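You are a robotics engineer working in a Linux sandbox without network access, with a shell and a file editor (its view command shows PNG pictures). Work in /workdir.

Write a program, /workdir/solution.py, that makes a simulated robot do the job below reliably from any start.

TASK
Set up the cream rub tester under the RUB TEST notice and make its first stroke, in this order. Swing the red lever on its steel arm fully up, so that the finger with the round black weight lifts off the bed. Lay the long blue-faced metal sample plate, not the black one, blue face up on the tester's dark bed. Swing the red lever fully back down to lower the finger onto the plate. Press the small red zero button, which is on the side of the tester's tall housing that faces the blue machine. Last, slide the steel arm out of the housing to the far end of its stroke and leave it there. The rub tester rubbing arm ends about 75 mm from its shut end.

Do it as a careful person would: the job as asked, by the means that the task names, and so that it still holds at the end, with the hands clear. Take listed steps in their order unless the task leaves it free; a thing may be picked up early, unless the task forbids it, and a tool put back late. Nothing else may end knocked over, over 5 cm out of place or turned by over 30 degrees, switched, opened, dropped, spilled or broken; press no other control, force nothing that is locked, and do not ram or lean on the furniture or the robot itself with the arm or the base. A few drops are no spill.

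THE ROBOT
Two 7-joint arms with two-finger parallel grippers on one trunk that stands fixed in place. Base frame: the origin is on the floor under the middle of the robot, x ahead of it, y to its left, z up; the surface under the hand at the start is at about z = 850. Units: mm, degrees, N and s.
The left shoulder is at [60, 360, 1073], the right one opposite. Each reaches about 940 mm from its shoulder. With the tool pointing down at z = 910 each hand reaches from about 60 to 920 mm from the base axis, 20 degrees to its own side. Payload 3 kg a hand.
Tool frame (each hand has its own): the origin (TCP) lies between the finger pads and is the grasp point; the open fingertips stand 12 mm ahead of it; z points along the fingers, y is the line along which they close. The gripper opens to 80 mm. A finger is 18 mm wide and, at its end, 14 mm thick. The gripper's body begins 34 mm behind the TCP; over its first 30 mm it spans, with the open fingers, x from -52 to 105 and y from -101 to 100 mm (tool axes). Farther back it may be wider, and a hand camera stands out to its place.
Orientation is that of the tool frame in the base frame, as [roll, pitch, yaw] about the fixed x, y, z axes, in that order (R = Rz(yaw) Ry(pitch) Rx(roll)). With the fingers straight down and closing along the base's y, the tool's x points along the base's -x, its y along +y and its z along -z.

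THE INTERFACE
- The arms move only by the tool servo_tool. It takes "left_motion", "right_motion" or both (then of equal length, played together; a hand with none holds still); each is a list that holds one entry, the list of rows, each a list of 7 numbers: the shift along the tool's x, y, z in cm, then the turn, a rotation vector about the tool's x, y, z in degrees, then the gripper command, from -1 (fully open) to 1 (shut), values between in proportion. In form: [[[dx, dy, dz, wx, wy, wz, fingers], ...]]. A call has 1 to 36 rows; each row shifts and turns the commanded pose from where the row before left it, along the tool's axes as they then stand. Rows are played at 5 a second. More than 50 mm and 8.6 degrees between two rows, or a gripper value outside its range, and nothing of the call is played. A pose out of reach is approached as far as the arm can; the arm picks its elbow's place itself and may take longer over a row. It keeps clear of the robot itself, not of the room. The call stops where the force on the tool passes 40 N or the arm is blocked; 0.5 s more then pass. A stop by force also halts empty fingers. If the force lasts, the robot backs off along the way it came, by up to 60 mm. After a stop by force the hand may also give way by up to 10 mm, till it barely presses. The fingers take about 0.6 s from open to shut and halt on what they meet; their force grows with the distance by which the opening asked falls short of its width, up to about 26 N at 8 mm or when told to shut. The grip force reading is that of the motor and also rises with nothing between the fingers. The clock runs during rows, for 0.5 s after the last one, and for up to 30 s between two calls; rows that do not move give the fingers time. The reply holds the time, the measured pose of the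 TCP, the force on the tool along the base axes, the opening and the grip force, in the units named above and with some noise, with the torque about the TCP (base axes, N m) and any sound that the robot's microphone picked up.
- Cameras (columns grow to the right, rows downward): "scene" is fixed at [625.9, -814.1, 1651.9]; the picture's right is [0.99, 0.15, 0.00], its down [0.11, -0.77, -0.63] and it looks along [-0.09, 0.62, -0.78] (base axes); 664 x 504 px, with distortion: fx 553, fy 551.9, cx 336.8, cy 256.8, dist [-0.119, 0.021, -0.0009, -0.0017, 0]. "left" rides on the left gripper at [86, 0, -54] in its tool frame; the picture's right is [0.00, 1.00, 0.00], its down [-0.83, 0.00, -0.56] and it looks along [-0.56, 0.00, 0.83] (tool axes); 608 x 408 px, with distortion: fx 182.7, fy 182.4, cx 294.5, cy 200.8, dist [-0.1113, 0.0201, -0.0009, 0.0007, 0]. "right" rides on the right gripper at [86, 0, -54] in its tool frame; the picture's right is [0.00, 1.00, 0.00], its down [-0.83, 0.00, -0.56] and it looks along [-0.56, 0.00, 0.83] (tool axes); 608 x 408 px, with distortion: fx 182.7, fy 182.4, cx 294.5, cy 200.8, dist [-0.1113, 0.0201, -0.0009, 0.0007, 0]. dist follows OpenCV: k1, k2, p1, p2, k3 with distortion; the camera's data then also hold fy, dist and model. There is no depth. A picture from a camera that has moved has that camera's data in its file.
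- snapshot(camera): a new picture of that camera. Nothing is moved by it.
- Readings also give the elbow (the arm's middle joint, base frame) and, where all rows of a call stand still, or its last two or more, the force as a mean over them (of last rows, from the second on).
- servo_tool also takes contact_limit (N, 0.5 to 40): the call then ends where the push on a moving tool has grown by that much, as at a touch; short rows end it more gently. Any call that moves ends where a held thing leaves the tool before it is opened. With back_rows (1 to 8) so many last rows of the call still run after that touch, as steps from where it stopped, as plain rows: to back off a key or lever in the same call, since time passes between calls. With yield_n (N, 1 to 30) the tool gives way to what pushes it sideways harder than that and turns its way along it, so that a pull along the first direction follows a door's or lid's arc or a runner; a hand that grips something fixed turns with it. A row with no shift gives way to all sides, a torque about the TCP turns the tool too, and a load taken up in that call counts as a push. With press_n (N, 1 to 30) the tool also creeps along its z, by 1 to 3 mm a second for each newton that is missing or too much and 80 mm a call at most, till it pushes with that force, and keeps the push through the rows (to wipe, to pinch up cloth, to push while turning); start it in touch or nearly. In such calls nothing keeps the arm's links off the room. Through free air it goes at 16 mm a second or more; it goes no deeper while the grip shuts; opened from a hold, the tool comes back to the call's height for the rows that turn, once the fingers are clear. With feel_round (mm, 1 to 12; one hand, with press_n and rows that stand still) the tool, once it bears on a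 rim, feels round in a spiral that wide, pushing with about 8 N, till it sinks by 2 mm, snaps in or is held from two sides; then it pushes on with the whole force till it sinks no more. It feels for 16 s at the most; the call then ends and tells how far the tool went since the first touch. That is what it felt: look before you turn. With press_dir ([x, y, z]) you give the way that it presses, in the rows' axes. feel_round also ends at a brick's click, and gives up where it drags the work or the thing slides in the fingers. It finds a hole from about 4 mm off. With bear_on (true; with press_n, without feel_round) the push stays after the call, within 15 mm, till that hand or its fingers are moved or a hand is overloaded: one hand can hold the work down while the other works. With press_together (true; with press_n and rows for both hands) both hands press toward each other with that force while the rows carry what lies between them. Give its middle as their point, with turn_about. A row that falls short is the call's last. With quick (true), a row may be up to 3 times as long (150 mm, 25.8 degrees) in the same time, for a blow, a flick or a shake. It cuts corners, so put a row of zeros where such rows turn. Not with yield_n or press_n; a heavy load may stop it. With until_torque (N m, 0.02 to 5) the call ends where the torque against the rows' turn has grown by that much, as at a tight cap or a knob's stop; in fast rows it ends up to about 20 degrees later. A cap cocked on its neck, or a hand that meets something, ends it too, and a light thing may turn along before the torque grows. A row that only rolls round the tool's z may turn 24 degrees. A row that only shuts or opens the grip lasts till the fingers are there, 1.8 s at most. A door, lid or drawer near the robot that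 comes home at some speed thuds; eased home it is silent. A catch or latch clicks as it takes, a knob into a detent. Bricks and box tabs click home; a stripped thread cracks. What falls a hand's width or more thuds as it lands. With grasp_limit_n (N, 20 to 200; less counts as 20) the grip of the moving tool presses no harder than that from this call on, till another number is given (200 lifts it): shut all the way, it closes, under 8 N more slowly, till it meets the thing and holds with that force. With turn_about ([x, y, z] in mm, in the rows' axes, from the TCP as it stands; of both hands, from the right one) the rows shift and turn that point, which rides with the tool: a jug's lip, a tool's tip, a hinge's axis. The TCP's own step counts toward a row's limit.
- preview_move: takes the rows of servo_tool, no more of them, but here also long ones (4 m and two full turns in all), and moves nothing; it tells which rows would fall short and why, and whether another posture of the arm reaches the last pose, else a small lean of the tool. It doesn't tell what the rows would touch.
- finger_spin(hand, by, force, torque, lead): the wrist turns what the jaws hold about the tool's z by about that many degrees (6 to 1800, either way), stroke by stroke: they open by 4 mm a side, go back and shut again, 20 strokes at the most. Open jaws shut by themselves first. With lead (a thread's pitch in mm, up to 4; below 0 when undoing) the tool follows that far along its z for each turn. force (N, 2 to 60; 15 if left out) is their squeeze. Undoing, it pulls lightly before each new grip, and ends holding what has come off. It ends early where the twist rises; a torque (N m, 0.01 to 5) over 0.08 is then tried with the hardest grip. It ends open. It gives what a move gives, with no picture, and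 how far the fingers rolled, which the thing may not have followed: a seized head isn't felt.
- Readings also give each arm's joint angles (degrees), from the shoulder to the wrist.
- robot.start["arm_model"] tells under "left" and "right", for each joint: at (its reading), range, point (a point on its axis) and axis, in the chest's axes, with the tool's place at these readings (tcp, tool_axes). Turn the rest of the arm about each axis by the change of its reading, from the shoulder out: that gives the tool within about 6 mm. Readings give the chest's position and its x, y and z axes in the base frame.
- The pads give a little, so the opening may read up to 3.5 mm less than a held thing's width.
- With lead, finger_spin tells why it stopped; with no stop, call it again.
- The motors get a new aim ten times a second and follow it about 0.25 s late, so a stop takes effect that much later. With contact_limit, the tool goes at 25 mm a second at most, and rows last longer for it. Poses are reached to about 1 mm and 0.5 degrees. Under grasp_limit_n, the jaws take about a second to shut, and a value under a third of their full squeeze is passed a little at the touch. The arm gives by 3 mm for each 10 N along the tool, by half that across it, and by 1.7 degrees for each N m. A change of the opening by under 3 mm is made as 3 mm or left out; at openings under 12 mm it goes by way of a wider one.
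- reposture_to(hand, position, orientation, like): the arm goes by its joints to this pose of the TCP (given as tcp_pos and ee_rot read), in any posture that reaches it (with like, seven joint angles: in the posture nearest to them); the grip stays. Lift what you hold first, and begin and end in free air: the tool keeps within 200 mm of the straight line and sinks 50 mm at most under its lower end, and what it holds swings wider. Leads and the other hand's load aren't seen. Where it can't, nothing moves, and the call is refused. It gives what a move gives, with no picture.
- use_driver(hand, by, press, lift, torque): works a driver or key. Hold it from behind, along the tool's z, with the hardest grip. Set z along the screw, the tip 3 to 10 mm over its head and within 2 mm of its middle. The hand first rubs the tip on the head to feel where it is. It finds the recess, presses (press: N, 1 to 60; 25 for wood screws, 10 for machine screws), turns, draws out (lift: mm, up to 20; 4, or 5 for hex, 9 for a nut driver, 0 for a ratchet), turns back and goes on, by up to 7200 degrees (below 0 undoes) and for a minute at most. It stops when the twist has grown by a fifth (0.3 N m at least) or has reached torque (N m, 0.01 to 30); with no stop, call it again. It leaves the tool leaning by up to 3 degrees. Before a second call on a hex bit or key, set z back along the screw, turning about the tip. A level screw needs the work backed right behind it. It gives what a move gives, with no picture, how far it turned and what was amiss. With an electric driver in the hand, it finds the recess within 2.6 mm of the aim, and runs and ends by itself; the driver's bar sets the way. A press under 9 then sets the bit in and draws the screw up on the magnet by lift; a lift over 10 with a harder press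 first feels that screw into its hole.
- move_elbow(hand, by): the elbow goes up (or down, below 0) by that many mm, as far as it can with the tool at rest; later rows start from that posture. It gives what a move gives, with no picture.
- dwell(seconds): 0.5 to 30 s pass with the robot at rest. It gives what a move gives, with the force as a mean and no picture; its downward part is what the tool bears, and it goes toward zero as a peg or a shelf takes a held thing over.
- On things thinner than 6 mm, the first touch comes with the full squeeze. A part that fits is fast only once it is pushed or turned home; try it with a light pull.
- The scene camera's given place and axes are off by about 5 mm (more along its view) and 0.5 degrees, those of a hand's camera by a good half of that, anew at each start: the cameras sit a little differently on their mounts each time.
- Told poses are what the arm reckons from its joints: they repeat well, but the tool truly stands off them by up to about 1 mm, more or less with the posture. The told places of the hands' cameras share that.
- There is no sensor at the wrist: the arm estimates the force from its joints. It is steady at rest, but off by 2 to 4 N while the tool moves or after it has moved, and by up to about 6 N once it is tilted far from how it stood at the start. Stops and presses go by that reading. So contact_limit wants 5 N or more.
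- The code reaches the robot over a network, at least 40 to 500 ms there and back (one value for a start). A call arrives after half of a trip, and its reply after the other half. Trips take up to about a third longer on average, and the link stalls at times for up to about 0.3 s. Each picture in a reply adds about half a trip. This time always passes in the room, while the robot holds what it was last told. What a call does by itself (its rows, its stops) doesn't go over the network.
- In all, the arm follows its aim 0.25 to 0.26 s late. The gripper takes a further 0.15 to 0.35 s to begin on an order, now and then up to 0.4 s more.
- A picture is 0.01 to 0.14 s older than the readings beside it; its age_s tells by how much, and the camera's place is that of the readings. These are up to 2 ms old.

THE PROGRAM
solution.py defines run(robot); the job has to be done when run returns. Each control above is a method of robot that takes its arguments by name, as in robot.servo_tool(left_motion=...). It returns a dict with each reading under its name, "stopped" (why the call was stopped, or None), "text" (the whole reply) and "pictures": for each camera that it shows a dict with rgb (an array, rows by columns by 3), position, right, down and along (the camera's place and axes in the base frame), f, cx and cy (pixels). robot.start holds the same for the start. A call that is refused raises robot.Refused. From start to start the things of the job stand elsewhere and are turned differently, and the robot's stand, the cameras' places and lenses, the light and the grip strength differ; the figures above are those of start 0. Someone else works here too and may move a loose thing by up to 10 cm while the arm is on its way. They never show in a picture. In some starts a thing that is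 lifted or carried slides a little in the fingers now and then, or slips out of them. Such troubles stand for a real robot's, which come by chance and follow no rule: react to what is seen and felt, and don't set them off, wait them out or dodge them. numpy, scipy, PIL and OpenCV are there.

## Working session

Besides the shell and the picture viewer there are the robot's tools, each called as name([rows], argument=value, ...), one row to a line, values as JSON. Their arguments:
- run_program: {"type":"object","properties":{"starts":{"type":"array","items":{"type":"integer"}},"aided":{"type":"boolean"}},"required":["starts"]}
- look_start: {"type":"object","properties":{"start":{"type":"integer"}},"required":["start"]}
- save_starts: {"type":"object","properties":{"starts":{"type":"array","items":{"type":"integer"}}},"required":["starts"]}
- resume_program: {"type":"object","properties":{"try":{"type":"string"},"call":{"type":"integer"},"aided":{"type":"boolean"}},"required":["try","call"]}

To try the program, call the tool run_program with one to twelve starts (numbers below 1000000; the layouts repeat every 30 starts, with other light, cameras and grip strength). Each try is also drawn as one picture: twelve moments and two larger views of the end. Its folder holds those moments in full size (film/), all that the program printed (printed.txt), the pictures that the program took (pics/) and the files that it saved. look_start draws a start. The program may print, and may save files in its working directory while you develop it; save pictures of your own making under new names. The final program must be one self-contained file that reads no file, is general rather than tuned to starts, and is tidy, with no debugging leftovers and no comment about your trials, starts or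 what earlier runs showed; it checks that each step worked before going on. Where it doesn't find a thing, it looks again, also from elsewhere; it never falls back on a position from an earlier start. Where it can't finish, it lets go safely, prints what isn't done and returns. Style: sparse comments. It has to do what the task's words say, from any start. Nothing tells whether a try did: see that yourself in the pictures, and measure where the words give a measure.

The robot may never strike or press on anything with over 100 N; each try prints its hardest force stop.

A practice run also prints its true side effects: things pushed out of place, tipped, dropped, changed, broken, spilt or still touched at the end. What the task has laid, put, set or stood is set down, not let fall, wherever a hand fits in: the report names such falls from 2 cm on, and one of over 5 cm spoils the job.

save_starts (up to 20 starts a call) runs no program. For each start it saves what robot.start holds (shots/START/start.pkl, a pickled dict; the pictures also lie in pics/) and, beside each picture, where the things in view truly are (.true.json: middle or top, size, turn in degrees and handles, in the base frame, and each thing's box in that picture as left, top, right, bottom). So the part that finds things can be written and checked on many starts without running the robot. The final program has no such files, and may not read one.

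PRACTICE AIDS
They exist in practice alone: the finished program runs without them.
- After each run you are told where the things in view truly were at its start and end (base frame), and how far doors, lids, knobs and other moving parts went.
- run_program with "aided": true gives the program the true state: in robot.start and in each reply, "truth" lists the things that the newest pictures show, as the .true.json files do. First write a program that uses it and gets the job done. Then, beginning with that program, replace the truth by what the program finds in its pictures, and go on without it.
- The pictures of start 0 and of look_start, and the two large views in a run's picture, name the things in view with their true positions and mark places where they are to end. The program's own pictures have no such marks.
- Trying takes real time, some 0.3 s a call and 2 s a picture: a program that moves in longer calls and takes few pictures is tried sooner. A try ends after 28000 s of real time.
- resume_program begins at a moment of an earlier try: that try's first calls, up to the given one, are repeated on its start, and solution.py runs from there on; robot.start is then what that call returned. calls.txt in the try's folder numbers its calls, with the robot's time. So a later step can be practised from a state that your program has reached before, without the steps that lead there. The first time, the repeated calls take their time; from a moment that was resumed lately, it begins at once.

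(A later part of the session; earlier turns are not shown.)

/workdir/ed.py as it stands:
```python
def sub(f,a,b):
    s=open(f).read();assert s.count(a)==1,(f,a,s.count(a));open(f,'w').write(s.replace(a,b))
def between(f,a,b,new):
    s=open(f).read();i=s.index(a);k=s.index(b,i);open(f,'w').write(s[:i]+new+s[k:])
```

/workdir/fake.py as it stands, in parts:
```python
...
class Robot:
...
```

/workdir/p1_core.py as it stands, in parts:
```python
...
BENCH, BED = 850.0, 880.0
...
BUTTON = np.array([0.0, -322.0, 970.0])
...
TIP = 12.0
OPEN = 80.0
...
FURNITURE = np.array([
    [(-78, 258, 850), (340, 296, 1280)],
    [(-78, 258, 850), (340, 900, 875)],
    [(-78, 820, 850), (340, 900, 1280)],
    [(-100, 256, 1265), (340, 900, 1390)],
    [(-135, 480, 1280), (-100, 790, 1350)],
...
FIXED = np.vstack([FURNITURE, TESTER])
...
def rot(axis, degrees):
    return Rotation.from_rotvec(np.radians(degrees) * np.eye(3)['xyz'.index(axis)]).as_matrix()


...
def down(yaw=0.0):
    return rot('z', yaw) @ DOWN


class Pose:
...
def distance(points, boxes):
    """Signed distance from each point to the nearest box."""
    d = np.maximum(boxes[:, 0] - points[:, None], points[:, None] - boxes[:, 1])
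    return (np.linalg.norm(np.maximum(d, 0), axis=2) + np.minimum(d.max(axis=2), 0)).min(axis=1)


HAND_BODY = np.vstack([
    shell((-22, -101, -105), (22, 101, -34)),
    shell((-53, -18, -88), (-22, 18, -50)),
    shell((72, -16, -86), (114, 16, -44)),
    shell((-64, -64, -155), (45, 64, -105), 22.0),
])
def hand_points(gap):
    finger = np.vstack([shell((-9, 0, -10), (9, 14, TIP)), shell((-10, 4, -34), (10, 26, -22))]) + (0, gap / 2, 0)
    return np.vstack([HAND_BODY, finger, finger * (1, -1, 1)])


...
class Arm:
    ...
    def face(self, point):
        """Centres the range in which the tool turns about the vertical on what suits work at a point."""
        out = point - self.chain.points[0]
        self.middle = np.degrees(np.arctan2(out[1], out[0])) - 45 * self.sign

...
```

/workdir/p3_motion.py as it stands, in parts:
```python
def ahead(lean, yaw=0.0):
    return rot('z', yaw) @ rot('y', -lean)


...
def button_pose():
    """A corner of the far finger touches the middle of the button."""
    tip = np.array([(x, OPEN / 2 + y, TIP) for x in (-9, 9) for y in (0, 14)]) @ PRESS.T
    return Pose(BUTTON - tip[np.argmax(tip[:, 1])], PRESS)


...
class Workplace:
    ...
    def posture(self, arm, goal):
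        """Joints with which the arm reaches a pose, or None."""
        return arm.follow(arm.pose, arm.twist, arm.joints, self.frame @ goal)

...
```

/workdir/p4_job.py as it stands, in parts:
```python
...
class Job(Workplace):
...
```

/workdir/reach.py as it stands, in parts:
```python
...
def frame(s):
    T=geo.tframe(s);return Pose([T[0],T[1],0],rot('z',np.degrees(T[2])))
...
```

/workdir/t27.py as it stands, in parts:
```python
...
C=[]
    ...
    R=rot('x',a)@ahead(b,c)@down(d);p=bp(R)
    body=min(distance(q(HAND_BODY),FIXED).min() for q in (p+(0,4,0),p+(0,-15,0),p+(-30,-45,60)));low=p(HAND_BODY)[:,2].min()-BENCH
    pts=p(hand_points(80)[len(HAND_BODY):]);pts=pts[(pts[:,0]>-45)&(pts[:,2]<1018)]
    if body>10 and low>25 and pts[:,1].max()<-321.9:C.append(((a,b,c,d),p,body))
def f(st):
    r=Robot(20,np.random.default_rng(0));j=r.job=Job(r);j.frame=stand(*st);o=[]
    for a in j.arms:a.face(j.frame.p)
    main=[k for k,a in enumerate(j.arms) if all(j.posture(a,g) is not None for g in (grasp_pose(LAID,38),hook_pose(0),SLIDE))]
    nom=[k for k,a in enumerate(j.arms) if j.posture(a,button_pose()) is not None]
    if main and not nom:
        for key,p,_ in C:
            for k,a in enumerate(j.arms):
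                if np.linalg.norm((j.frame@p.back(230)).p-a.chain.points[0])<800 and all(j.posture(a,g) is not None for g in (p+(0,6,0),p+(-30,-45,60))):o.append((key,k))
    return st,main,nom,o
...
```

```bash
cd /workdir; python3 - <<'EOF'
from ed import *
between('t27.py',"    body=min(","def f(st)","""    body=min(distance(q(HAND_BODY),B).min() for q in (p+(0,4,0),p+(0,-15,0),p+(-30,-45,60)));low=p(HAND_BODY)[:,2].min()-BENCH
    fin=distance((p+(0,4,0))(hand_points(80)[len(HAND_BODY):]),B).min()
    if body>9 and low>25 and fin>3.5:C.append(((a,b,c,d),p,body))
if __name__=='__main__':p=button_pose()+(0,4,0);print('nominal',distance(p(HAND_BODY),B).min(),distance(p(hand_points(80)[len(HAND_BODY):]),B).min())
""")
sub('t27.py',"C=[]\n","C=[];B=FIXED.copy();B[len(FURNITURE)+2,0,1]=-313\n")
EOF
time python3 t27.py | grep -v 'button \[[01]'
```

```text
nominal 11.204879580115957 5.0
13
(695, 210, 45) main [1] button [] 0
(695, 260, 45) main [1] button [] 0
(745, 160, 45) main [1] button [] 0
(745, 210, 45) main [1] button [] 0
(745, 260, 45) main [1] button [] 0
(795, 110, 45) main [1] button [] 0
(795, 160, 45) main [1] button [] 0
(795, 210, 45) main [1] button [] 0
(795, 260, 45) main [] button [] 
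(845, 510, 0) main [] button [] 
real	0m6.115s
user	0m7.133s
sys	0m0.176s
```

```bash
cd /workdir; cat > t28.py <<'EOF'
from fake import *
from multiprocessing import Pool
def stand(X,Y,yaw): return Pose(rot('z',yaw)@(X,-Y,0),rot('z',yaw))
B=FIXED.copy();B[len(FURNITURE)+2,0,1]=-313
def bp(R):
    tip=np.array([(x,OPEN/2+y,TIP) for x in (-9,9) for y in (0,14)])@R.T
    return Pose(BUTTON-tip[np.argmax(tip[:,1])],R)
FI=hand_points(80)[len(HAND_BODY):];C=[]
for a,b,d in product(range(0,91,10),(50,60,70,80),range(-180,180,10)):
    R=rot('x',a)@ahead(b)@down(d);p=bp(R)
    if distance((p+(0,4,0))(FI),B).min()<3.5:continue
    body=min(distance(q(HAND_BODY),B).min() for q in (p+(0,4,0),p+(0,-15,0),p+(-30,-45,60)));low=p(HAND_BODY)[:,2].min()-BENCH
    if body>9 and low>25:C.append(((a,b,d),p,body))
S=[(695,210,45),(695,260,45),(745,160,45),(745,210,45),(745,260,45),(795,110,45),(795,160,45)]
def f(c):
    key,p,body=c;o=''
    for st in S:
        r=Robot(20,np.random.default_rng(0));j=r.job=Job(r);j.frame=stand(*st)
        for a in j.arms:a.face(j.frame.p)
        o+=next(('RL'[k] for k,a in enumerate(j.arms) if all(j.posture(a,g) is not None for g in (p+(0,6,0),p+(-30,-45,60)))),'.')
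    return key,round(body),o
if __name__=='__main__':
    print(len(C));R=Pool(2).map(f,C,1)
    for r in sorted(R,key=lambda r:(r[2].count('.'),-r[1]))[:14]:print(r)
EOF
time python3 t28.py
```

```text
14
((90, 70, -140), 10, '.....L.')
((40, 50, -80), 9, 'R......')
((90, 70, -150), 9, '.....L.')
((90, 70, -130), 9, '.....L.')
((90, 60, -140), 13, '.......')
((90, 60, -130), 13, '.......')
((90, 60, -160), 12, '.......')
((90, 60, -150), 12, '.......')
((80, 60, -170), 10, '.......')
((80, 60, -140), 10, '.......')
((80, 60, -160), 9, '.......')
((80, 60, -150), 9, '.......')
((90, 50, -100), 9, '.......')
((90, 70, -160), 9, '.......')
real	0m4.435s
user	0m5.807s
sys	0m0.213s
```

```bash
cd /workdir && cat build.sh && ./build.sh final && wc -l solution.py && sed -n 1,420p solution.py
```

```text
#!/bin/sh
cd /workdir
if [ "$1" = final ]; then cat p1_core.py p2_vision.py p3_motion.py p4_job.py | grep -v '^ *log(' > solution.py
else cat p1_core.py p2_vision.py p3_motion.py p4_job.py dev.py > solution.py; fi
python3 -m py_compile solution.py && wc -l solution.py
1090 solution.py
1090 solution.py
"""Set up the rub tester and make its first stroke.

Equipment sizes are in the tester's frame (mm): origin on the floor under the middle of the bed,
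x from the operator's side to the wall, y from the housing to the bed's free end, z up.
"""
from itertools import product

import cv2
import numpy as np
from scipy.ndimage import gaussian_filter1d, map_coordinates
from scipy.optimize import least_squares
from scipy.spatial.distance import cdist
from scipy.spatial.transform import Rotation

BENCH, BED = 850.0, 880.0
PIVOT = np.array([-18.0, -98.0, 936.0])
LEVER_UP = 50.0
BUTTON = np.array([0.0, -322.0, 970.0])
STROKE = 78.0
PLATE = np.array([160.0, 55.0, 7.0])
TIP = 12.0
OPEN = 80.0
REACH = 713.0
DOWN = np.diag([-1.0, 1.0, -1.0])
UP = np.array([0.0, 0.0, 1.0])

TESTER = np.array([
    [(-58, -326, 850), (58, 98, 880)],
    [(-55, -345, 850), (55, 108, 856)],
    [(-41, -324, 880), (41, -200, 1015)],
    [(-60, -271, 895), (-40, -239, 976)],
    [(-126, -265, 895), (-40, -245, 915)],
    [(-24, -200, 926), (10, -48, 944)],
    [(-24, -165, 926), (-12, -93, 990)],
    [(-26, -86, 946), (26, -34, 1006)],
], float)
FURNITURE = np.array([
    [(-78, 258, 850), (340, 296, 1280)],
    [(-78, 258, 850), (340, 900, 875)],
    [(-78, 820, 850), (340, 900, 1280)],
    [(-100, 256, 1265), (340, 900, 1390)],
    [(-135, 480, 1280), (-100, 790, 1350)],
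    [(-130, -900, 850), (200, -505, 1075)],
    [(335, -1500, 0), (400, 1500, 2500)],
], float)
FIXED = np.vstack([FURNITURE, TESTER])


class Unfinished(Exception):
    pass


def rot(axis, degrees):
    return Rotation.from_rotvec(np.radians(degrees) * np.eye(3)['xyz'.index(axis)]).as_matrix()


def rotvec(R):
    return Rotation.from_matrix(R).as_rotvec()


def wrap(angle, period=360.0):
    return (angle + period / 2) % period - period / 2


def down(yaw=0.0):
    return rot('z', yaw) @ DOWN


class Pose:
    def __init__(self, p, R):
        self.p, self.R = np.array(p, float), R

    def __matmul__(self, other):
        return Pose(self.p + self.R @ other.p, self.R @ other.R)

    def __add__(self, shift):
        return Pose(self.p + shift, self.R)

    def __call__(self, points):
        return self.p + np.asarray(points, float) @ self.R.T

    def inv(self):
        return Pose(-self.R.T @ self.p, self.R.T)

    def at_height(self, z):
        return Pose([self.p[0], self.p[1], z], self.R)

    def back(self, mm):
        return self + self.R[:, 2] * -mm

    def apart(self, other):
        return np.linalg.norm(self.p - other.p), np.degrees(np.linalg.norm(rotvec(self.R.T @ other.R)))

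    @property
    def yaw(self):
        return np.degrees(np.arctan2(self.R[1, 0], self.R[0, 0]))

    @property
    def tilt(self):
        return np.degrees(np.arccos(np.clip(self.R[2, 2], -1, 1)))


STILL = Pose(np.zeros(3), np.eye(3))


def swing_and_twist(pose, near):
    """A tool's lean (a rotation vector) and its turn about the vertical, counted near an angle."""
    z = pose.R[:, 2]
    axis = np.cross(-UP, z)
    swing = axis / max(np.linalg.norm(axis), 1e-9) * np.arccos(np.clip(-z[2], -1, 1))
    twist = Pose(pose.p, Rotation.from_rotvec(-swing).as_matrix() @ pose.R @ DOWN).yaw
    return swing, near + wrap(twist - near)


def shell(lo, hi, step=14.0):
    axes = [np.linspace(a, b, int(np.ceil((b - a) / step)) + 1) for a, b in zip(lo, hi)]
    points = np.array(np.meshgrid(*axes)).reshape(3, -1).T
    return points[np.any(np.isclose(points, lo) | np.isclose(points, hi), axis=1)]


def distance(points, boxes):
    """Signed distance from each point to the nearest box."""
    d = np.maximum(boxes[:, 0] - points[:, None], points[:, None] - boxes[:, 1])
    return (np.linalg.norm(np.maximum(d, 0), axis=2) + np.minimum(d.max(axis=2), 0)).min(axis=1)


HAND_BODY = np.vstack([
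    shell((-22, -101, -105), (22, 101, -34)),
    shell((-53, -18, -88), (-22, 18, -50)),
    shell((72, -16, -86), (114, 16, -44)),
    shell((-64, -64, -155), (45, 64, -105), 22.0),
])


def hand_points(gap):
    finger = np.vstack([shell((-9, 0, -10), (9, 14, TIP)), shell((-10, 4, -34), (10, 26, -22))]) + (0, gap / 2, 0)
    return np.vstack([HAND_BODY, finger, finger * (1, -1, 1)])


class Chain:
    """Kinematics of one arm in the base frame."""

    def __init__(self, start, side):
        self.sign = 1 if side == 'left' else -1
        model = start['arm_model'][side]
        chest = Pose(start['chest position'], np.array(start['chest axes']).T)
        self.zero = np.array(model['at'], float)
        self.low, self.high = np.array(model['range'], float).T
        self.points = chest(model['point'])
        self.axes = np.array(model['axis']) @ chest.R.T
        self.axes /= np.linalg.norm(self.axes, axis=1)[:, None]
        self.tool = chest @ Pose(model['tcp'], Rotation.from_matrix(np.array(model['tool_axes']).T).as_matrix())

    def forward(self, q):
        turns = Rotation.from_rotvec(self.axes * np.radians(q - self.zero)[:, None]).as_matrix()
        moved, points, axes = Pose(np.zeros(3), np.eye(3)), [], []
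        for point, axis, turn in zip(self.points, self.axes, turns):
            points.append(moved(point))
            axes.append(moved.R @ axis)
            moved = moved @ Pose(point - turn @ point, turn)
        return moved @ self.tool, np.array(points), np.array(axes)

    def inverse(self, goal, q):
        """Joints that reach the goal from q and their miss (mm); a wrist that is bent back may flip over."""
        q, miss = self.approach(goal, q)
        if miss < 1 or q[5] > 0:
            return q, miss
        flipped = [np.r_[q[:4], way * 130, 15, q[6] + way * (q[4] * way - 130)] for way in (1, -1)]
        return min([(q, miss)] + [self.approach(goal, seed) for seed in flipped], key=lambda found: found[1])

    def approach(self, goal, q):
        q = np.clip(q, self.low, self.high)
        for _ in range(30):
            tool, points, axes = self.forward(q)
            error = np.r_[goal.p - tool.p, 200 * rotvec(goal.R @ tool.R.T)]
            miss = np.linalg.norm(error)
            if miss < 0.5:
                break
            jacobian = np.vstack([np.cross(axes, tool.p - points).T, 200 * axes.T])
            for _ in range(2):
                step = np.degrees(jacobian.T @ np.linalg.solve(jacobian @ jacobian.T + 100 * np.eye(6), error))
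                step *= min(1.0, 20 / (np.abs(step).max() + 1e-9))
                jacobian[:, (q + step < self.low) | (q + step > self.high)] = 0
            q = np.clip(q + step, self.low, self.high)
        return q, miss

    def spheres(self, q, with_hand=False):
        """Centres and radii of balls that cover the links."""
        tool, points, axes = self.forward(q)
        elbow, wrist, inward = points[3], points[5], -self.sign * axes[5]
        parts = [(np.linspace(elbow, wrist, 9), 62),
                 (np.linspace(wrist, wrist + 80 * inward, 3), 56),
                 (np.linspace((elbow + wrist) / 2 + 45 * inward, wrist + 90 * inward, 5), 42),
                 (tool(np.linspace((0, 0, -150), (0, 0, -255), 4)), 48)]
        if with_hand:
            parts.append((tool([(0, 0, -60)]), 120))
        return np.vstack([c for c, _ in parts]), np.concatenate([np.full(len(c), r) for c, r in parts])


class Arm:
    """Moves one arm; poses are in the base frame."""

    def __init__(self, robot, side):
        self.robot, self.side = robot, side
        self.chain = Chain(robot.start, side)
        self.sign = self.chain.sign
        self.reply = robot.start
        self.aim = self.pose
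        self.middle = 0.0
        self.twist = swing_and_twist(self.pose, 0)[1]
        self.opening = OPEN
        self.mount = STILL
        self.load = None

    def read(self, name):
        return np.array(self.reply[f'{self.side}_{name}'], float)

    @property
    def pose(self):
        return Pose(self.read('tcp_pos'), Rotation.from_euler('xyz', self.read('ee_rot'), degrees=True).as_matrix())

    @property
    def joints(self):
        return self.read('joint angles')

    @property
    def gap(self):
        return float(self.read('finger_gap'))

    def face(self, point):
        """Centres the range in which the tool turns about the vertical on what suits work at a point."""
        out = point - self.chain.points[0]
        self.middle = np.degrees(np.arctan2(out[1], out[0])) - 45 * self.sign

    def path(self, start, twist, goals, mm, degrees):
        """Poses from a start with that twist through the goals, turning the way that the last joint allows."""
        poses = []
        s0, t0 = swing_and_twist(start, twist)
        for goal in goals:
            shift, turn = start.apart(goal)
            s1, t1 = swing_and_twist(goal, t0 if turn < 15 else self.middle)
            turn = np.degrees(np.linalg.norm(s1 - s0)) + abs(t1 - t0)
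            count = int(max(1, np.ceil(shift / mm), np.ceil(turn / degrees)))
            for f in np.arange(1, count + 1) / count:
                swing = Rotation.from_rotvec(s0 + f * (s1 - s0)).as_matrix()
                poses.append(Pose(start.p + f * (goal.p - start.p), swing @ down(t0 + f * (t1 - t0))))
            start, s0, t0 = goal, s1, t1
        return poses

    def play(self, poses, **options):
        """Runs through the poses, one a row; False if the robot stopped on the way."""
        for first in range(0, len(poses), 24):
            rows = []
            for pose in poses[first:first + 24]:
                step = self.aim.inv() @ pose
                shift, turn = step.p / 10, np.degrees(rotvec(step.R))
                rows.append([*shift.tolist(), *turn.tolist(), 1 - 2 * self.opening / OPEN])
                self.aim = pose
            self.reply = self.robot.servo_tool(**{self.side + '_motion': [rows]}, **options)
            self.twist = swing_and_twist(self.pose, self.twist)[1]
            if self.reply['stopped']:
                self.aim = self.pose
                return False
        return True

    def move(self, *goals, mm=30.0, degrees=7.0, **options):
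        return self.play(self.path(self.aim, self.twist, goals, mm, degrees), **options)

    def grip(self, opening):
        self.opening = float(opening)
        self.play([self.aim] * 4)

    def follow(self, start, twist, q, goal):
        """Joints after going from a pose with its twist and joints to a goal, or None if that is out of reach."""
        for pose in self.path(start, twist, [goal], 150, 40):
            q, miss = self.chain.inverse(pose, q)
        points = self.chain.forward(q)[1]
        return q if miss < 1 and np.linalg.norm(points[5] - points[0]) < REACH else None

    def easy_joints(self):
        """Joints for the present pose that are most like those at the start."""
        q = self.follow(self.chain.tool, 0, self.chain.zero, self.pose)
        return self.joints if q is None else q

    def reposture(self, q):
        self.reply = self.robot.reposture_to(
            hand=self.side, position=self.read('tcp_pos').tolist(), orientation=self.read('ee_rot').tolist(), like=q.tolist())
        self.aim, self.twist = self.pose, swing_and_twist(self.pose, self.middle)[1]


def small_move(values):
    return Pose(values[:3], Rotation.from_rotvec(np.radians(values[3:6])).as_matrix())


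def flat(x, y, yaw, z=0.0):
    return Pose((x, y, z), rot('z', yaw))


def patch(xs, ys, z, step=12.0):
    axes = [np.linspace(a, b, int((b - a) / step) + 1) for a, b in (xs, ys)]
    return np.array(np.meshgrid(*axes, [z])).reshape(3, -1).T


def ramp(values, low, high):
    return np.clip((values - low) / (high - low), 0, 1)


class View:
    """A picture, its colour maps and its camera; mount corrects the camera's told place."""

    def __init__(self, picture, mount=STILL, shades=()):
        self.shades = list(shades)
        axes = np.array([picture[name] for name in ('right', 'down', 'along')], float).T
        self.told = Pose(picture['position'], Rotation.from_matrix(axes).as_matrix())
        self.pose = self.told @ mount
        self.lens = np.array([[picture['f'], 0, picture['cx']], [0, picture.get('fy', picture['f']), picture['cy']], [0, 0, 1]])
        self.dist = np.array(picture.get('dist', np.zeros(5)), float)
        rgb = np.asarray(picture['rgb'], np.float32)
        r, g, b = np.moveaxis(np.log(cv2.GaussianBlur(rgb, (0, 0), 0.8) + 6), 2, 0)
        red, blue = r - g - np.median(r - g), b - g - np.median(b - g)
        light, warm = rgb.mean(axis=2), rgb[..., :2].mean(axis=2)
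        self.maps = {
            'warm': warm,
            'hot': cv2.GaussianBlur(rgb[..., 0] - rgb[..., 1], (0, 0), 0.6),
            'cold': cv2.GaussianBlur(2.5 * (rgb[..., 2] - warm), (0, 0), 0.9),
            'beige': ramp(-blue, 0.035, 0.08) * ramp(-blue, 0.36, 0.26) * ramp(red, 0.24, 0.16) * ramp(light, 50, 80),
            'dark': ramp(light / np.median(light), 0.85, 0.6) * ramp(np.abs(blue), 0.25, 0.15),
            'red': ramp(red + np.minimum(blue, 0), 0.25, 0.55),
            'blue': ramp(blue, 0.14, 0.32) * ramp(blue + 1.2 * red, -0.05, 0.05),
        }

    def pixels(self, points):
        x, y, z = np.moveaxis(self.pose.inv()(points), -1, 0)
        ahead = z > 0.35 * np.hypot(x, y)
        x, y = x / np.where(ahead, z, 1e9), y / np.where(ahead, z, 1e9)
        k1, k2, p1, p2, k3 = self.dist
        r = x * x + y * y
        radial = 1 + r * (k1 + r * (k2 + r * k3))
        u = x * radial + 2 * p1 * x * y + p2 * (r + 2 * x * x)
        v = y * radial + 2 * p2 * x * y + p1 * (r + 2 * y * y)
        return np.where(ahead[..., None], np.stack([u, v], -1) * self.lens.diagonal()[:2] + self.lens[:2, 2], -99)

    def sample(self, name, points, outside=0.0):
        u, v = np.moveaxis(self.pixels(points), -1, 0)
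        return map_coordinates(self.maps[name], [v, u], order=1, cval=outside)


def hidden(eye, points, boxes):
    """Which points the boxes hide from the eye."""
    way = eye - points[:, None]
    way = np.where(np.abs(way) < 1e-6, 1e-6, way)
    a, b = (boxes[:, 0] - points[:, None]) / way, (boxes[:, 1] - points[:, None]) / way
    enter, leave = np.minimum(a, b).max(axis=2), np.maximum(a, b).min(axis=2)
    return np.any((enter < leave) & (leave > 0) & (enter < 1), axis=1)


TESTER_COLOURS = [
    ('beige', 1.0, np.vstack([patch((-52, -40), (-180, 90), BED, 10), patch((40, 52), (-180, 90), BED, 10)])),
    ('beige', -0.6, patch((-28, 28), (-20, 72), BED)),
    ('dark', 0.4, patch((-28, 28), (-20, 72), BED)),
    ('beige', 0.7, np.vstack([patch((-32, -22), (-298, -212), 1010, 10), patch((20, 30), (-298, -212), 1010, 10)])),
    ('beige', -1.0, np.vstack([patch((-110, -85), (-180, 120), BENCH, 24), patch((-60, 60), (120, 150), BENCH, 24)])),
    ('red', 0.8, patch((-21, -15), (-158, -98), 938, 6)),
    ('dark', 0.4, patch((-14, 14), (-74, -46), 984, 9)),
    ('dark', 0.3, patch((-118, -70), (-259, -251), 908, 8)),
]


def match(colours, views, centre, reach, step, yaws):
    """The level pose round a centre at which a thing's colours fit the views best, and its score."""
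    size = max(np.linalg.norm(points[:, :2], axis=1).max() for _, _, points in colours)
    margin, count = int(size / step) + 2, int(2 * reach / step) + 1
    ticks = (np.arange(count + 2 * margin) - margin) * step - reach
    x, y = np.meshgrid(centre[0] + ticks, centre[1] + ticks, indexing='ij')
    layers = []
    for colour, weight, points in colours:
        plane = np.dstack([x, y, np.full_like(x, centre[2] + points[0, 2])])
        layer = sum(view.sample(colour, plane) for view in views) * weight / len(points) / len(views)
        layers.append(cv2.GaussianBlur(layer.astype(np.float32), (0, 0), 0.7))
    best = -np.inf, None
    for yaw in yaws:
        score = np.zeros((count, count), np.float32)
        for layer, (_, _, points) in zip(layers, colours):
            for i, j, _ in np.round(flat(0, 0, yaw)(points) / step).astype(int) + margin:
                score += layer[i:i + count, j:j + count]
        i, j = np.unravel_index(score.argmax(), score.shape)
        if score[i, j] > best[0]:
            best = float(score[i, j]), flat(x[i + margin, 0], y[0, j + margin], yaw, centre[2])
    return best


def outline(xs, ys, z, rise, step):
    """Points on a rectangle's sides, their outward normals and the sign of the step in light going out."""
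    sides = [(patch((x, x), (ys[0] + 4, ys[1] - 4), z, step), (n, 0, 0)) for x, n in zip(xs, (-1, 1))]
    sides += [(patch((xs[0] + 4, xs[1] - 4), (y, y), z, step / 2), (0, n, 0)) for y, n in zip(ys, (-1, 1))]
    return np.vstack([np.c_[points, np.tile((*normal, rise), (len(points), 1))] for points, normal in sides])


TESTER_EDGES = 'warm', np.vstack([outline((-35, 35), (-100, 79.3), BED, 1, 7), outline((-12.4, 11.6), (-283.7, -224.2), 1011.8, -1, 5)])
TESTER_SHADES = np.array([
    [(-40, -310, 881), (40, -200, 1005)],
    [(-26, -200, 924), (12, -46, 946)],
    [(-26, -165, 930), (-10, -93, 990)],
    [(-28, -88, 944), (28, -32, 1008)],
    [(-8, -68, 881), (8, -52, 944)],
], float)


def finger_boxes(gap):
    boxes = np.array([[(-11, -1, -12), (11, 16, TIP + 1)], [(-12, 2, -36), (12, 30, -12)]]) + (0, gap / 2, 0)
    return np.vstack([boxes, np.sort(boxes * (1, -1, 1), axis=1), [[(-24, -103, -105), (24, 103, -33)]]])


def find_edges(view, pose, edges, reach, shades):
    """Where the picture shows the edges: their rows, sight lines in the camera's frame and mm per pixel."""
    colour, edges = edges
    points, normals = pose(edges[:, :3]), edges[:, 3:6] @ pose.R.T
    scale = 1 / np.maximum(np.linalg.norm(view.pixels(points + normals) - view.pixels(points), axis=1), 1e-3)
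    steps = np.arange(-reach - 3, reach + 3.01, 0.2)
    lines = points[:, None] + (scale[:, None] * steps)[..., None] * normals[:, None]
```

```bash
cd /workdir && sed -n 420,760p solution.py
```

```text
    lines = points[:, None] + (scale[:, None] * steps)[..., None] * normals[:, None]
    profile = np.nan_to_num(view.sample(colour, lines, np.nan), nan=1e6)
    slope = 5 * edges[:, 6:] * gaussian_filter1d(profile, 4, axis=1, order=1)[:, 15:-15]
    peak = np.argmax(slope * (1 - 0.4 * (steps[15:-15] / reach) ** 2), axis=1)
    rows = np.arange(len(edges))
    good = (slope[rows, peak] > 5) & (profile.max(axis=1) < 1e3) & (peak > 0) & (peak < slope.shape[1] - 1) & (scale < 4)
    visible = np.ones(len(edges), bool)
    for frame, boxes in shades + view.shades:
        visible &= ~hidden(frame.inv()(view.pose.p), frame.inv()(points), boxes)
    good &= visible
    return edges[good], view.pose.inv()(lines[rows, peak + 15][good]), scale[good], visible.sum()


def fit_edges(views, edges, pose, freedom, reaches, shades, calibrate=False):
    """Moves a thing, within its freedom (mm, degrees), till its edges lie on those in the views.

    Returns the pose, the cameras' mount and the share of the visible edge that was matched."""
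    loose = 1.0 if calibrate else 0.0
    spread = np.r_[freedom, 0.6, loose * np.repeat([3, 0.3] + [0.5, 0.08] * len(views), 3)]
    free, x = spread > 0, np.zeros(np.count_nonzero(spread))
    cameras = [view.told if calibrate else view.pose for view in views]

    def unpack(x):
        values = np.zeros(len(spread))
        values[free] = x * spread[free]
        mount, *errors = [small_move(v) for v in values[7:].reshape(-1, 6)]
        return pose @ small_move(values), values[6], mount, [c @ mount @ e for c, e in zip(cameras, errors)]

    def misses(x):
        thing, bias, _, places = unpack(x)
        parts = []
        for camera, (rows, sights, scale, _) in zip(places, found):
            camera = thing.inv() @ camera
            way = sights @ camera.R.T
            hit = camera.p + way * ((rows[:, 2] - camera.p[2]) / way[:, 2])[:, None]
            parts.append(np.sum((hit - rows[:, :3]) * rows[:, 3:6], axis=1) / scale - bias * rows[:, 6])
        return np.concatenate(parts)

    for reach in reaches:
        thing, _, mount, places = unpack(x)
        for view, camera in zip(views, places):
            view.pose = camera
        found = [find_edges(view, thing, edges, reach, shades) for view in views]
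        soft = reach / 5
        x = least_squares(lambda x: np.r_[np.arctan(misses(x) / soft) * soft / 0.5, x], x, max_nfev=30).x
    thing, bias, mount, _ = unpack(x)
    return thing, mount, np.sum(np.abs(misses(x)) < 1) / max(sum(f[3] for f in found), 30)


PLATE_COLOURS = [
    ('blue', 1.0, patch((-70, 70), (-18, 18), 0, 9)),
    ('blue', -0.7, np.vstack([patch((-76, 76), (y, y), 0, 8) for y in (-31, 31)])),
    ('blue', -0.5, np.vstack([patch((x, x), (-20, 20), 0, 8) for x in (-84, 84)])),
]
PLATE_EDGES = 'cold', outline((-74.6, 74.6), (-23.9, 23.9), 0, -1, 6)
PLATE_POINTS = shell((-80, -27.5, -7), (80, 27.5, 0), 10.0)
LEVER_RIMS = np.array([rot('y', turn) @ (6.5, y, 0) for y in (-65, 5) for turn in range(0, 360, 20)])


def over_bed(plate):
    return abs(plate.p[0]) < 58 and abs(plate.p[1]) < 98


def find_plate(view, frame, near=None):
    """The pose of the plate's blue face in the tester's frame, level or leaning, or None."""
    centre, reach = (near.p[:2], 130) if near else ((-60, 80), 480)
    tries = [match(PLATE_COLOURS, [view], frame((*centre, z + PLATE[2])), reach, 4, range(0, 180, 3))
             for z in (BENCH, (BENCH + BED) / 2, BED)]
    score, pose = max(tries, key=lambda found: found[0])
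    guesses = ([pose] if score > 0.5 else []) + ([frame @ near] if near else [])
    shades = [(frame, TESTER_SHADES)]
    for guess in guesses:
        pose, _, share = fit_edges([view], PLATE_EDGES, guess, (10, 10, 10, 10, 6, 3), (12, 8, 4, 2.5), shades)
        plate, eye = frame.inv() @ pose, frame.inv()(view.pose.p)
        if share < 0.8 or not BENCH - 25 < plate.p[2] < BED + 30:
            continue
        height = (BED if over_bed(plate) else BENCH) + PLATE[2]
        x, y, _ = eye + (plate.p - eye) * (height - eye[2]) / (plate.p[2] - eye[2])
        guess = frame @ flat(x, y, plate.yaw, height)
        level, _, level_share = fit_edges([view], PLATE_EDGES, guess, (6, 6, 1, 0, 0, 3), (5, 2.5), shades)
        if level_share > 0.8:
            return (frame.inv() @ level).at_height(height)
        if plate.tilt > 3 and share > 0.93:
            return plate
    return None


def find_lever(view, frame):
    """The lever's angle and the steel arm's travel, from the red outline; None if it is not in sight."""
    low, fine = np.array([-190.0, 905.0]), 2
    y, z = np.meshgrid(low[0] + np.arange(210 * fine) / fine, low[1] + np.arange(115 * fine) / fine)
    plane = frame(np.dstack([np.full_like(y, PIVOT[0]), y, z]))
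    red, hot = view.sample('red', plane) > 0.5, view.sample('hot', plane)
    if red.sum() < 300 * fine ** 2:
        return None
    red = ramp(hot / np.percentile(hot[red], 75), 0.4, 0.7)
    eye = frame.inv()(view.pose.p)

    def overlap(state):
        angle, travel, rise = state
        way = Pose(PIVOT + (0, travel, rise), rot('x', -angle))(LEVER_RIMS) - eye
        hit = eye[1:] + way[:, 1:] * (PIVOT[0] - eye[0]) / way[:, :1]
        hull = cv2.convexHull(np.round((hit - low) * fine * 16).astype(np.int32))
        inside = cv2.fillConvexPoly(np.zeros(red.shape, np.uint8), hull, 1, shift=4) > 0
        return 2 * red[inside].sum() / (inside.sum() + red.sum()) - 2e-4 * rise ** 2

    state = max(((angle, travel, 0.0) for angle in range(0, 55, 5) for travel in range(0, 90, 5)), key=overlap)
    for step in (2, 2, 1, 1, 0.5, 0.5, 0.25):
        state = max(state + step * np.array(list(product((0, -1, 1), repeat=3))), key=overlap)
    return state[:2] if overlap(state) > 0.7 else None


def ahead(lean, yaw=0.0):
    return rot('z', yaw) @ rot('y', -lean)


ACROSS = down(-90)
HOOK, HOOK_GAP, HOOK_END = ahead(48, -7) @ down(-68), 70.0, 28.0
PRESS = rot('x', 38) @ ahead(45) @ down(-78)
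SLIDE = Pose((-7, -112, 944), rot('x', 15) @ ACROSS)
LEVER_VIEW, BED_VIEW = Pose((-50, -110, 1075), down()), Pose((-30, 10, 1060), ACROSS)
SURVEY = [BED_VIEW, Pose((-40, -140, 1090), down(55)), LEVER_VIEW]
BENCH_VIEWS = [Pose((-130, 60, 1080), down()), Pose((-215, 250, 1060), down(20)), BED_VIEW, Pose((-130, -180, 1080), down())]
OPEN_SPOT = np.array([-165.0, 110.0])
LOW, HIGH = BENCH + PLATE[2] + 15, BED + PLATE[2] + 7
LAID, BESIDE = flat(0, 0, 90, BED + PLATE[2]), flat(-120, 0, 90, LOW)
HOVER, GRASP_GAP = 965.0, 72.0


def on_lever(angle, radius, across=0.0):
    return PIVOT + rot('x', -angle) @ (0, -radius, across)


def hook_pose(angle):
    """The lower finger's pad lies under the lever, its tip just short of the steel arm."""
    pad = np.array([(x, -HOOK_GAP / 2, z) for x in (-9, 9) for z in np.linspace(-8, TIP, 41)]) @ HOOK.T
    x = -12.5 - pad[:, 0].max()
    pad = pad[pad[:, 0] + x > -23]
    p = on_lever(angle, 58, -5) - pad[np.argmax(pad[:, 2])]
    return Pose((x, p[1], p[2]), HOOK)


def clamp_pose(angle, lead=0.0):
    """The fingers lie above and below the lever; rolled ahead of it, they turn it like a spanner."""
    angle, over = min(angle, LEVER_UP), max(angle - LEVER_UP, 0)
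    z = ahead(48, np.interp(angle + lead, (35, 60), (-9, 0))) @ -UP
    y = np.cross(z, rot('x', -angle - lead)[:, 1])
    y /= np.linalg.norm(y)
    return Pose(on_lever(angle, 54) + 0.6 * over * UP, np.c_[np.cross(y, z), y, z]).back(1)


def push_pose(angle):
    """The far finger's tip stands on the lever, just short of the steel arm."""
    p = on_lever(angle, 55, 6)
    return Pose((-28.5 - OPEN / 2, p[1] + 9, p[2] + TIP), ACROSS)


def button_pose():
    """A corner of the far finger touches the middle of the button."""
    tip = np.array([(x, OPEN / 2 + y, TIP) for x in (-9, 9) for y in (0, 14)]) @ PRESS.T
    return Pose(BUTTON - tip[np.argmax(tip[:, 1])], PRESS)


def grasp_pose(plate, offset):
    """The fingertips reach the plate's underside, offset from its middle toward the hand's camera."""
    return plate @ Pose((offset, 0, TIP - PLATE[2]), down(180))


def drag_pose(spot, R):
    """The shut fingertips stand on a spot."""
    tip = np.array([(x, y, TIP) for x in (-9, 9) for y in (-14, 14)]) @ R.T
    return Pose(spot - tip[tip[:, 2] < tip[:, 2].min() + 1].mean(axis=0), R)


def hover(pose):
    return pose.back(HOVER - pose.p[2])


class Workplace:
    """Sight and free motion; poses are in the tester's frame."""

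    def __init__(self, robot):
        self.robot = robot
        self.arms = [Arm(robot, 'right'), Arm(robot, 'left')]
        self.frame = None
        self.working = None

    def local(self, arm):
        return self.frame.inv() @ arm.pose

    def aim(self, arm):
        return self.frame.inv() @ arm.aim

    def force(self, arm):
        return self.frame.R.T @ arm.read('force')

    def move(self, arm, *goals, **options):
        return arm.move(*(self.frame @ goal for goal in goals), **options)

    def picture(self, camera):
        return self.robot.snapshot(camera=camera)['pictures'][camera]

    def look(self, arm):
        return View(self.picture(arm.side), arm.mount, [(arm.pose, finger_boxes(arm.gap))])

    def room(self, arm, pose, q, gap):
        """Least distance of the hand, its load and the links from the fixed things."""
        centres, radii = arm.chain.spheres(q)
        points = hand_points(gap)
        if arm.load:
            points = np.vstack([points, arm.load(PLATE_POINTS)])
        links = distance(self.frame.inv()(centres), FIXED) - radii
        return min(links.min(), distance(pose(points), FIXED).min(), pose(HAND_BODY)[:, 2].min() - BENCH - 10)

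    def posture(self, arm, goal):
        """Joints with which the arm reaches a pose, or None."""
        return arm.follow(arm.pose, arm.twist, arm.joints, self.frame @ goal)

    def twist(self, arm, *poses):
        return np.ptp([swing_and_twist(self.frame @ pose, arm.middle)[1] for pose in poses])

    def room_at(self, arm, goal, gap=GRASP_GAP):
        q = self.posture(arm, goal)
        return -np.inf if q is None else self.room(arm, goal, q, gap)

    def other(self, arm):
        return self.arms[arm is self.arms[0]]

    def best_route(self, arm, routes, enough):
        """The first route with enough room, else the roomiest, and its room."""
        gap = arm.gap if arm.load else arm.opening
        others, sizes = self.other(arm).chain.spheres(self.other(arm).joints, with_hand=True)
        best, chosen = -np.inf, None
        for route in routes:
            q, rooms = arm.joints, []
            for pose in arm.path(arm.pose, arm.twist, [self.frame @ goal for goal in route], 25, 10):
                q, miss = arm.chain.inverse(pose, q)
                centres, radii = arm.chain.spheres(q, with_hand=True)
                between = (cdist(centres, others) - radii[:, None] - sizes).min()
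                rooms.append(min(between, self.room(arm, self.frame.inv() @ pose, q, gap)) if miss < 5 else -miss)
            if min(rooms) > best + 2:
                best, chosen = min(rooms), route
            if best > min(enough, rooms[-1] - 2) > 0:
                break
        return chosen, best

    def reach(self, arm, goal):
        """Takes the empty hand to a pose by a route that keeps clear; False if it did not get there."""
        start = self.local(arm)
        height = max(start.p[2], goal.p[2], 1090)
        above = [start.at_height(height), goal.at_height(height)]
        routes = [[goal], [*above, goal]]
        for x in (-170, -260):
            near, far, high_near, high_far = [pose + (min(0, x - pose.p[0]), 0, 0) for pose in (start, goal, *above)]
            routes += [[high_near, goal], [near, goal], [near, far, goal], [high_near, high_far, goal]]
            routes += [[above[0], high_near, high_far, above[1], goal], [near, high_near, high_far, far, goal]]
        route, room = self.best_route(arm, routes, 25)
        if room < min(0, self.room(arm, start, arm.joints, arm.gap)) - 3:
            return False
        return self.move(arm, *route, mm=35 if room > 12 else 15) and self.settle(arm, goal)

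    def travel(self, arm, goal, opening=OPEN):
        arm.opening = opening
        if not self.reach(arm, goal):
            self.unwind(arm, 0)
            if not self.reach(arm, goal):
                raise Unfinished(f'the {arm.side} arm found no free way')

    def settle(self, arm, goal):
        """Corrects what a free move left over."""
        for _ in range(3):
            shift, turn = self.local(arm).apart(goal)
            if (shift < 1.5 and turn < 1) or shift > 15:
                break
            arm.aim = arm.pose
            self.move(arm, goal, mm=20)
        shift, turn = self.local(arm).apart(goal)
        return shift < 4 and turn < 3

    def park(self, arm):
        shoulder = arm.chain.points[0]
        for angle, radius in ((30 if arm.sign > 0 else 5, 310), (-20, 340), (-45, 420)):
            goal = self.frame.inv() @ Pose(shoulder + rot('z', arm.sign * angle) @ (radius, 0, 130), down())
            if self.room_at(arm, goal) > 50 and self.reach(arm, goal):
                return True
        return False

    def unwind(self, arm, limit=50):
        """Wide turns of the tool wind the shoulder up; this undoes it, in free air."""
        if np.abs(arm.joints - arm.easy_joints()).max() > limit and self.park(arm):
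            arm.reposture(arm.easy_joints())

    def take_over(self, arm):
        """Parks the other arm before this one works."""
        if arm is not self.working:
            self.park(self.other(arm))
            self.working = arm
        return arm

    def arm_for(self, *goals):
        """An arm that reaches all the poses, the one at work if it can; else None."""
        for arm in sorted(self.arms, key=lambda arm: arm is not self.working):
            if any(self.posture(arm, goal) is None for goal in goals):
                self.unwind(arm, 10)
            if all(self.posture(arm, goal) is not None for goal in goals):
                return self.take_over(arm)
        return None


def seated(plate):
    return abs(plate.p[0]) < 6 and abs(plate.p[1]) < 3.5 and abs(wrap(plate.yaw - 90, 180)) < 3 and plate.tilt < 3


class Job(Workplace):
    def __init__(self, robot):
        super().__init__(robot)
        self.main = None

    def find_tester(self):
        pictures = self.robot.start['pictures'].values()
        for turn in (30, -60, 30, None):
            score, frame = match(TESTER_COLOURS, [View(p) for p in pictures], (500, 0, 0), 900, 7, range(-180, 180, 4))
            if score > 1.4:
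                self.frame = frame
                for arm in self.arms:
                    arm.face(frame.p)
                return self.measure_tester()
            for arm in self.arms if turn else ():
                home = arm.chain.points[0] + (330, 0, 150)
                arm.move(Pose((arm.aim.p + home) / 2, rot('z', turn) @ arm.aim.R), contact_limit=12)
            pictures = [self.picture(camera) for camera in ('scene', 'left', 'right')]
        raise Unfinished('the tester was not found')

    def measure_tester(self):
        """Fits the tester's place, and the hand camera's mount, to views from three sides."""
        arm = self.main = self.arm_for(grasp_pose(LAID, 38), hook_pose(0), SLIDE)
        if arm is None:
            raise Unfinished('neither arm reaches the tester')
        for shift in ((0, 0, 0), (-25, 15, 20)):
            views = []
            for pose in SURVEY:
```

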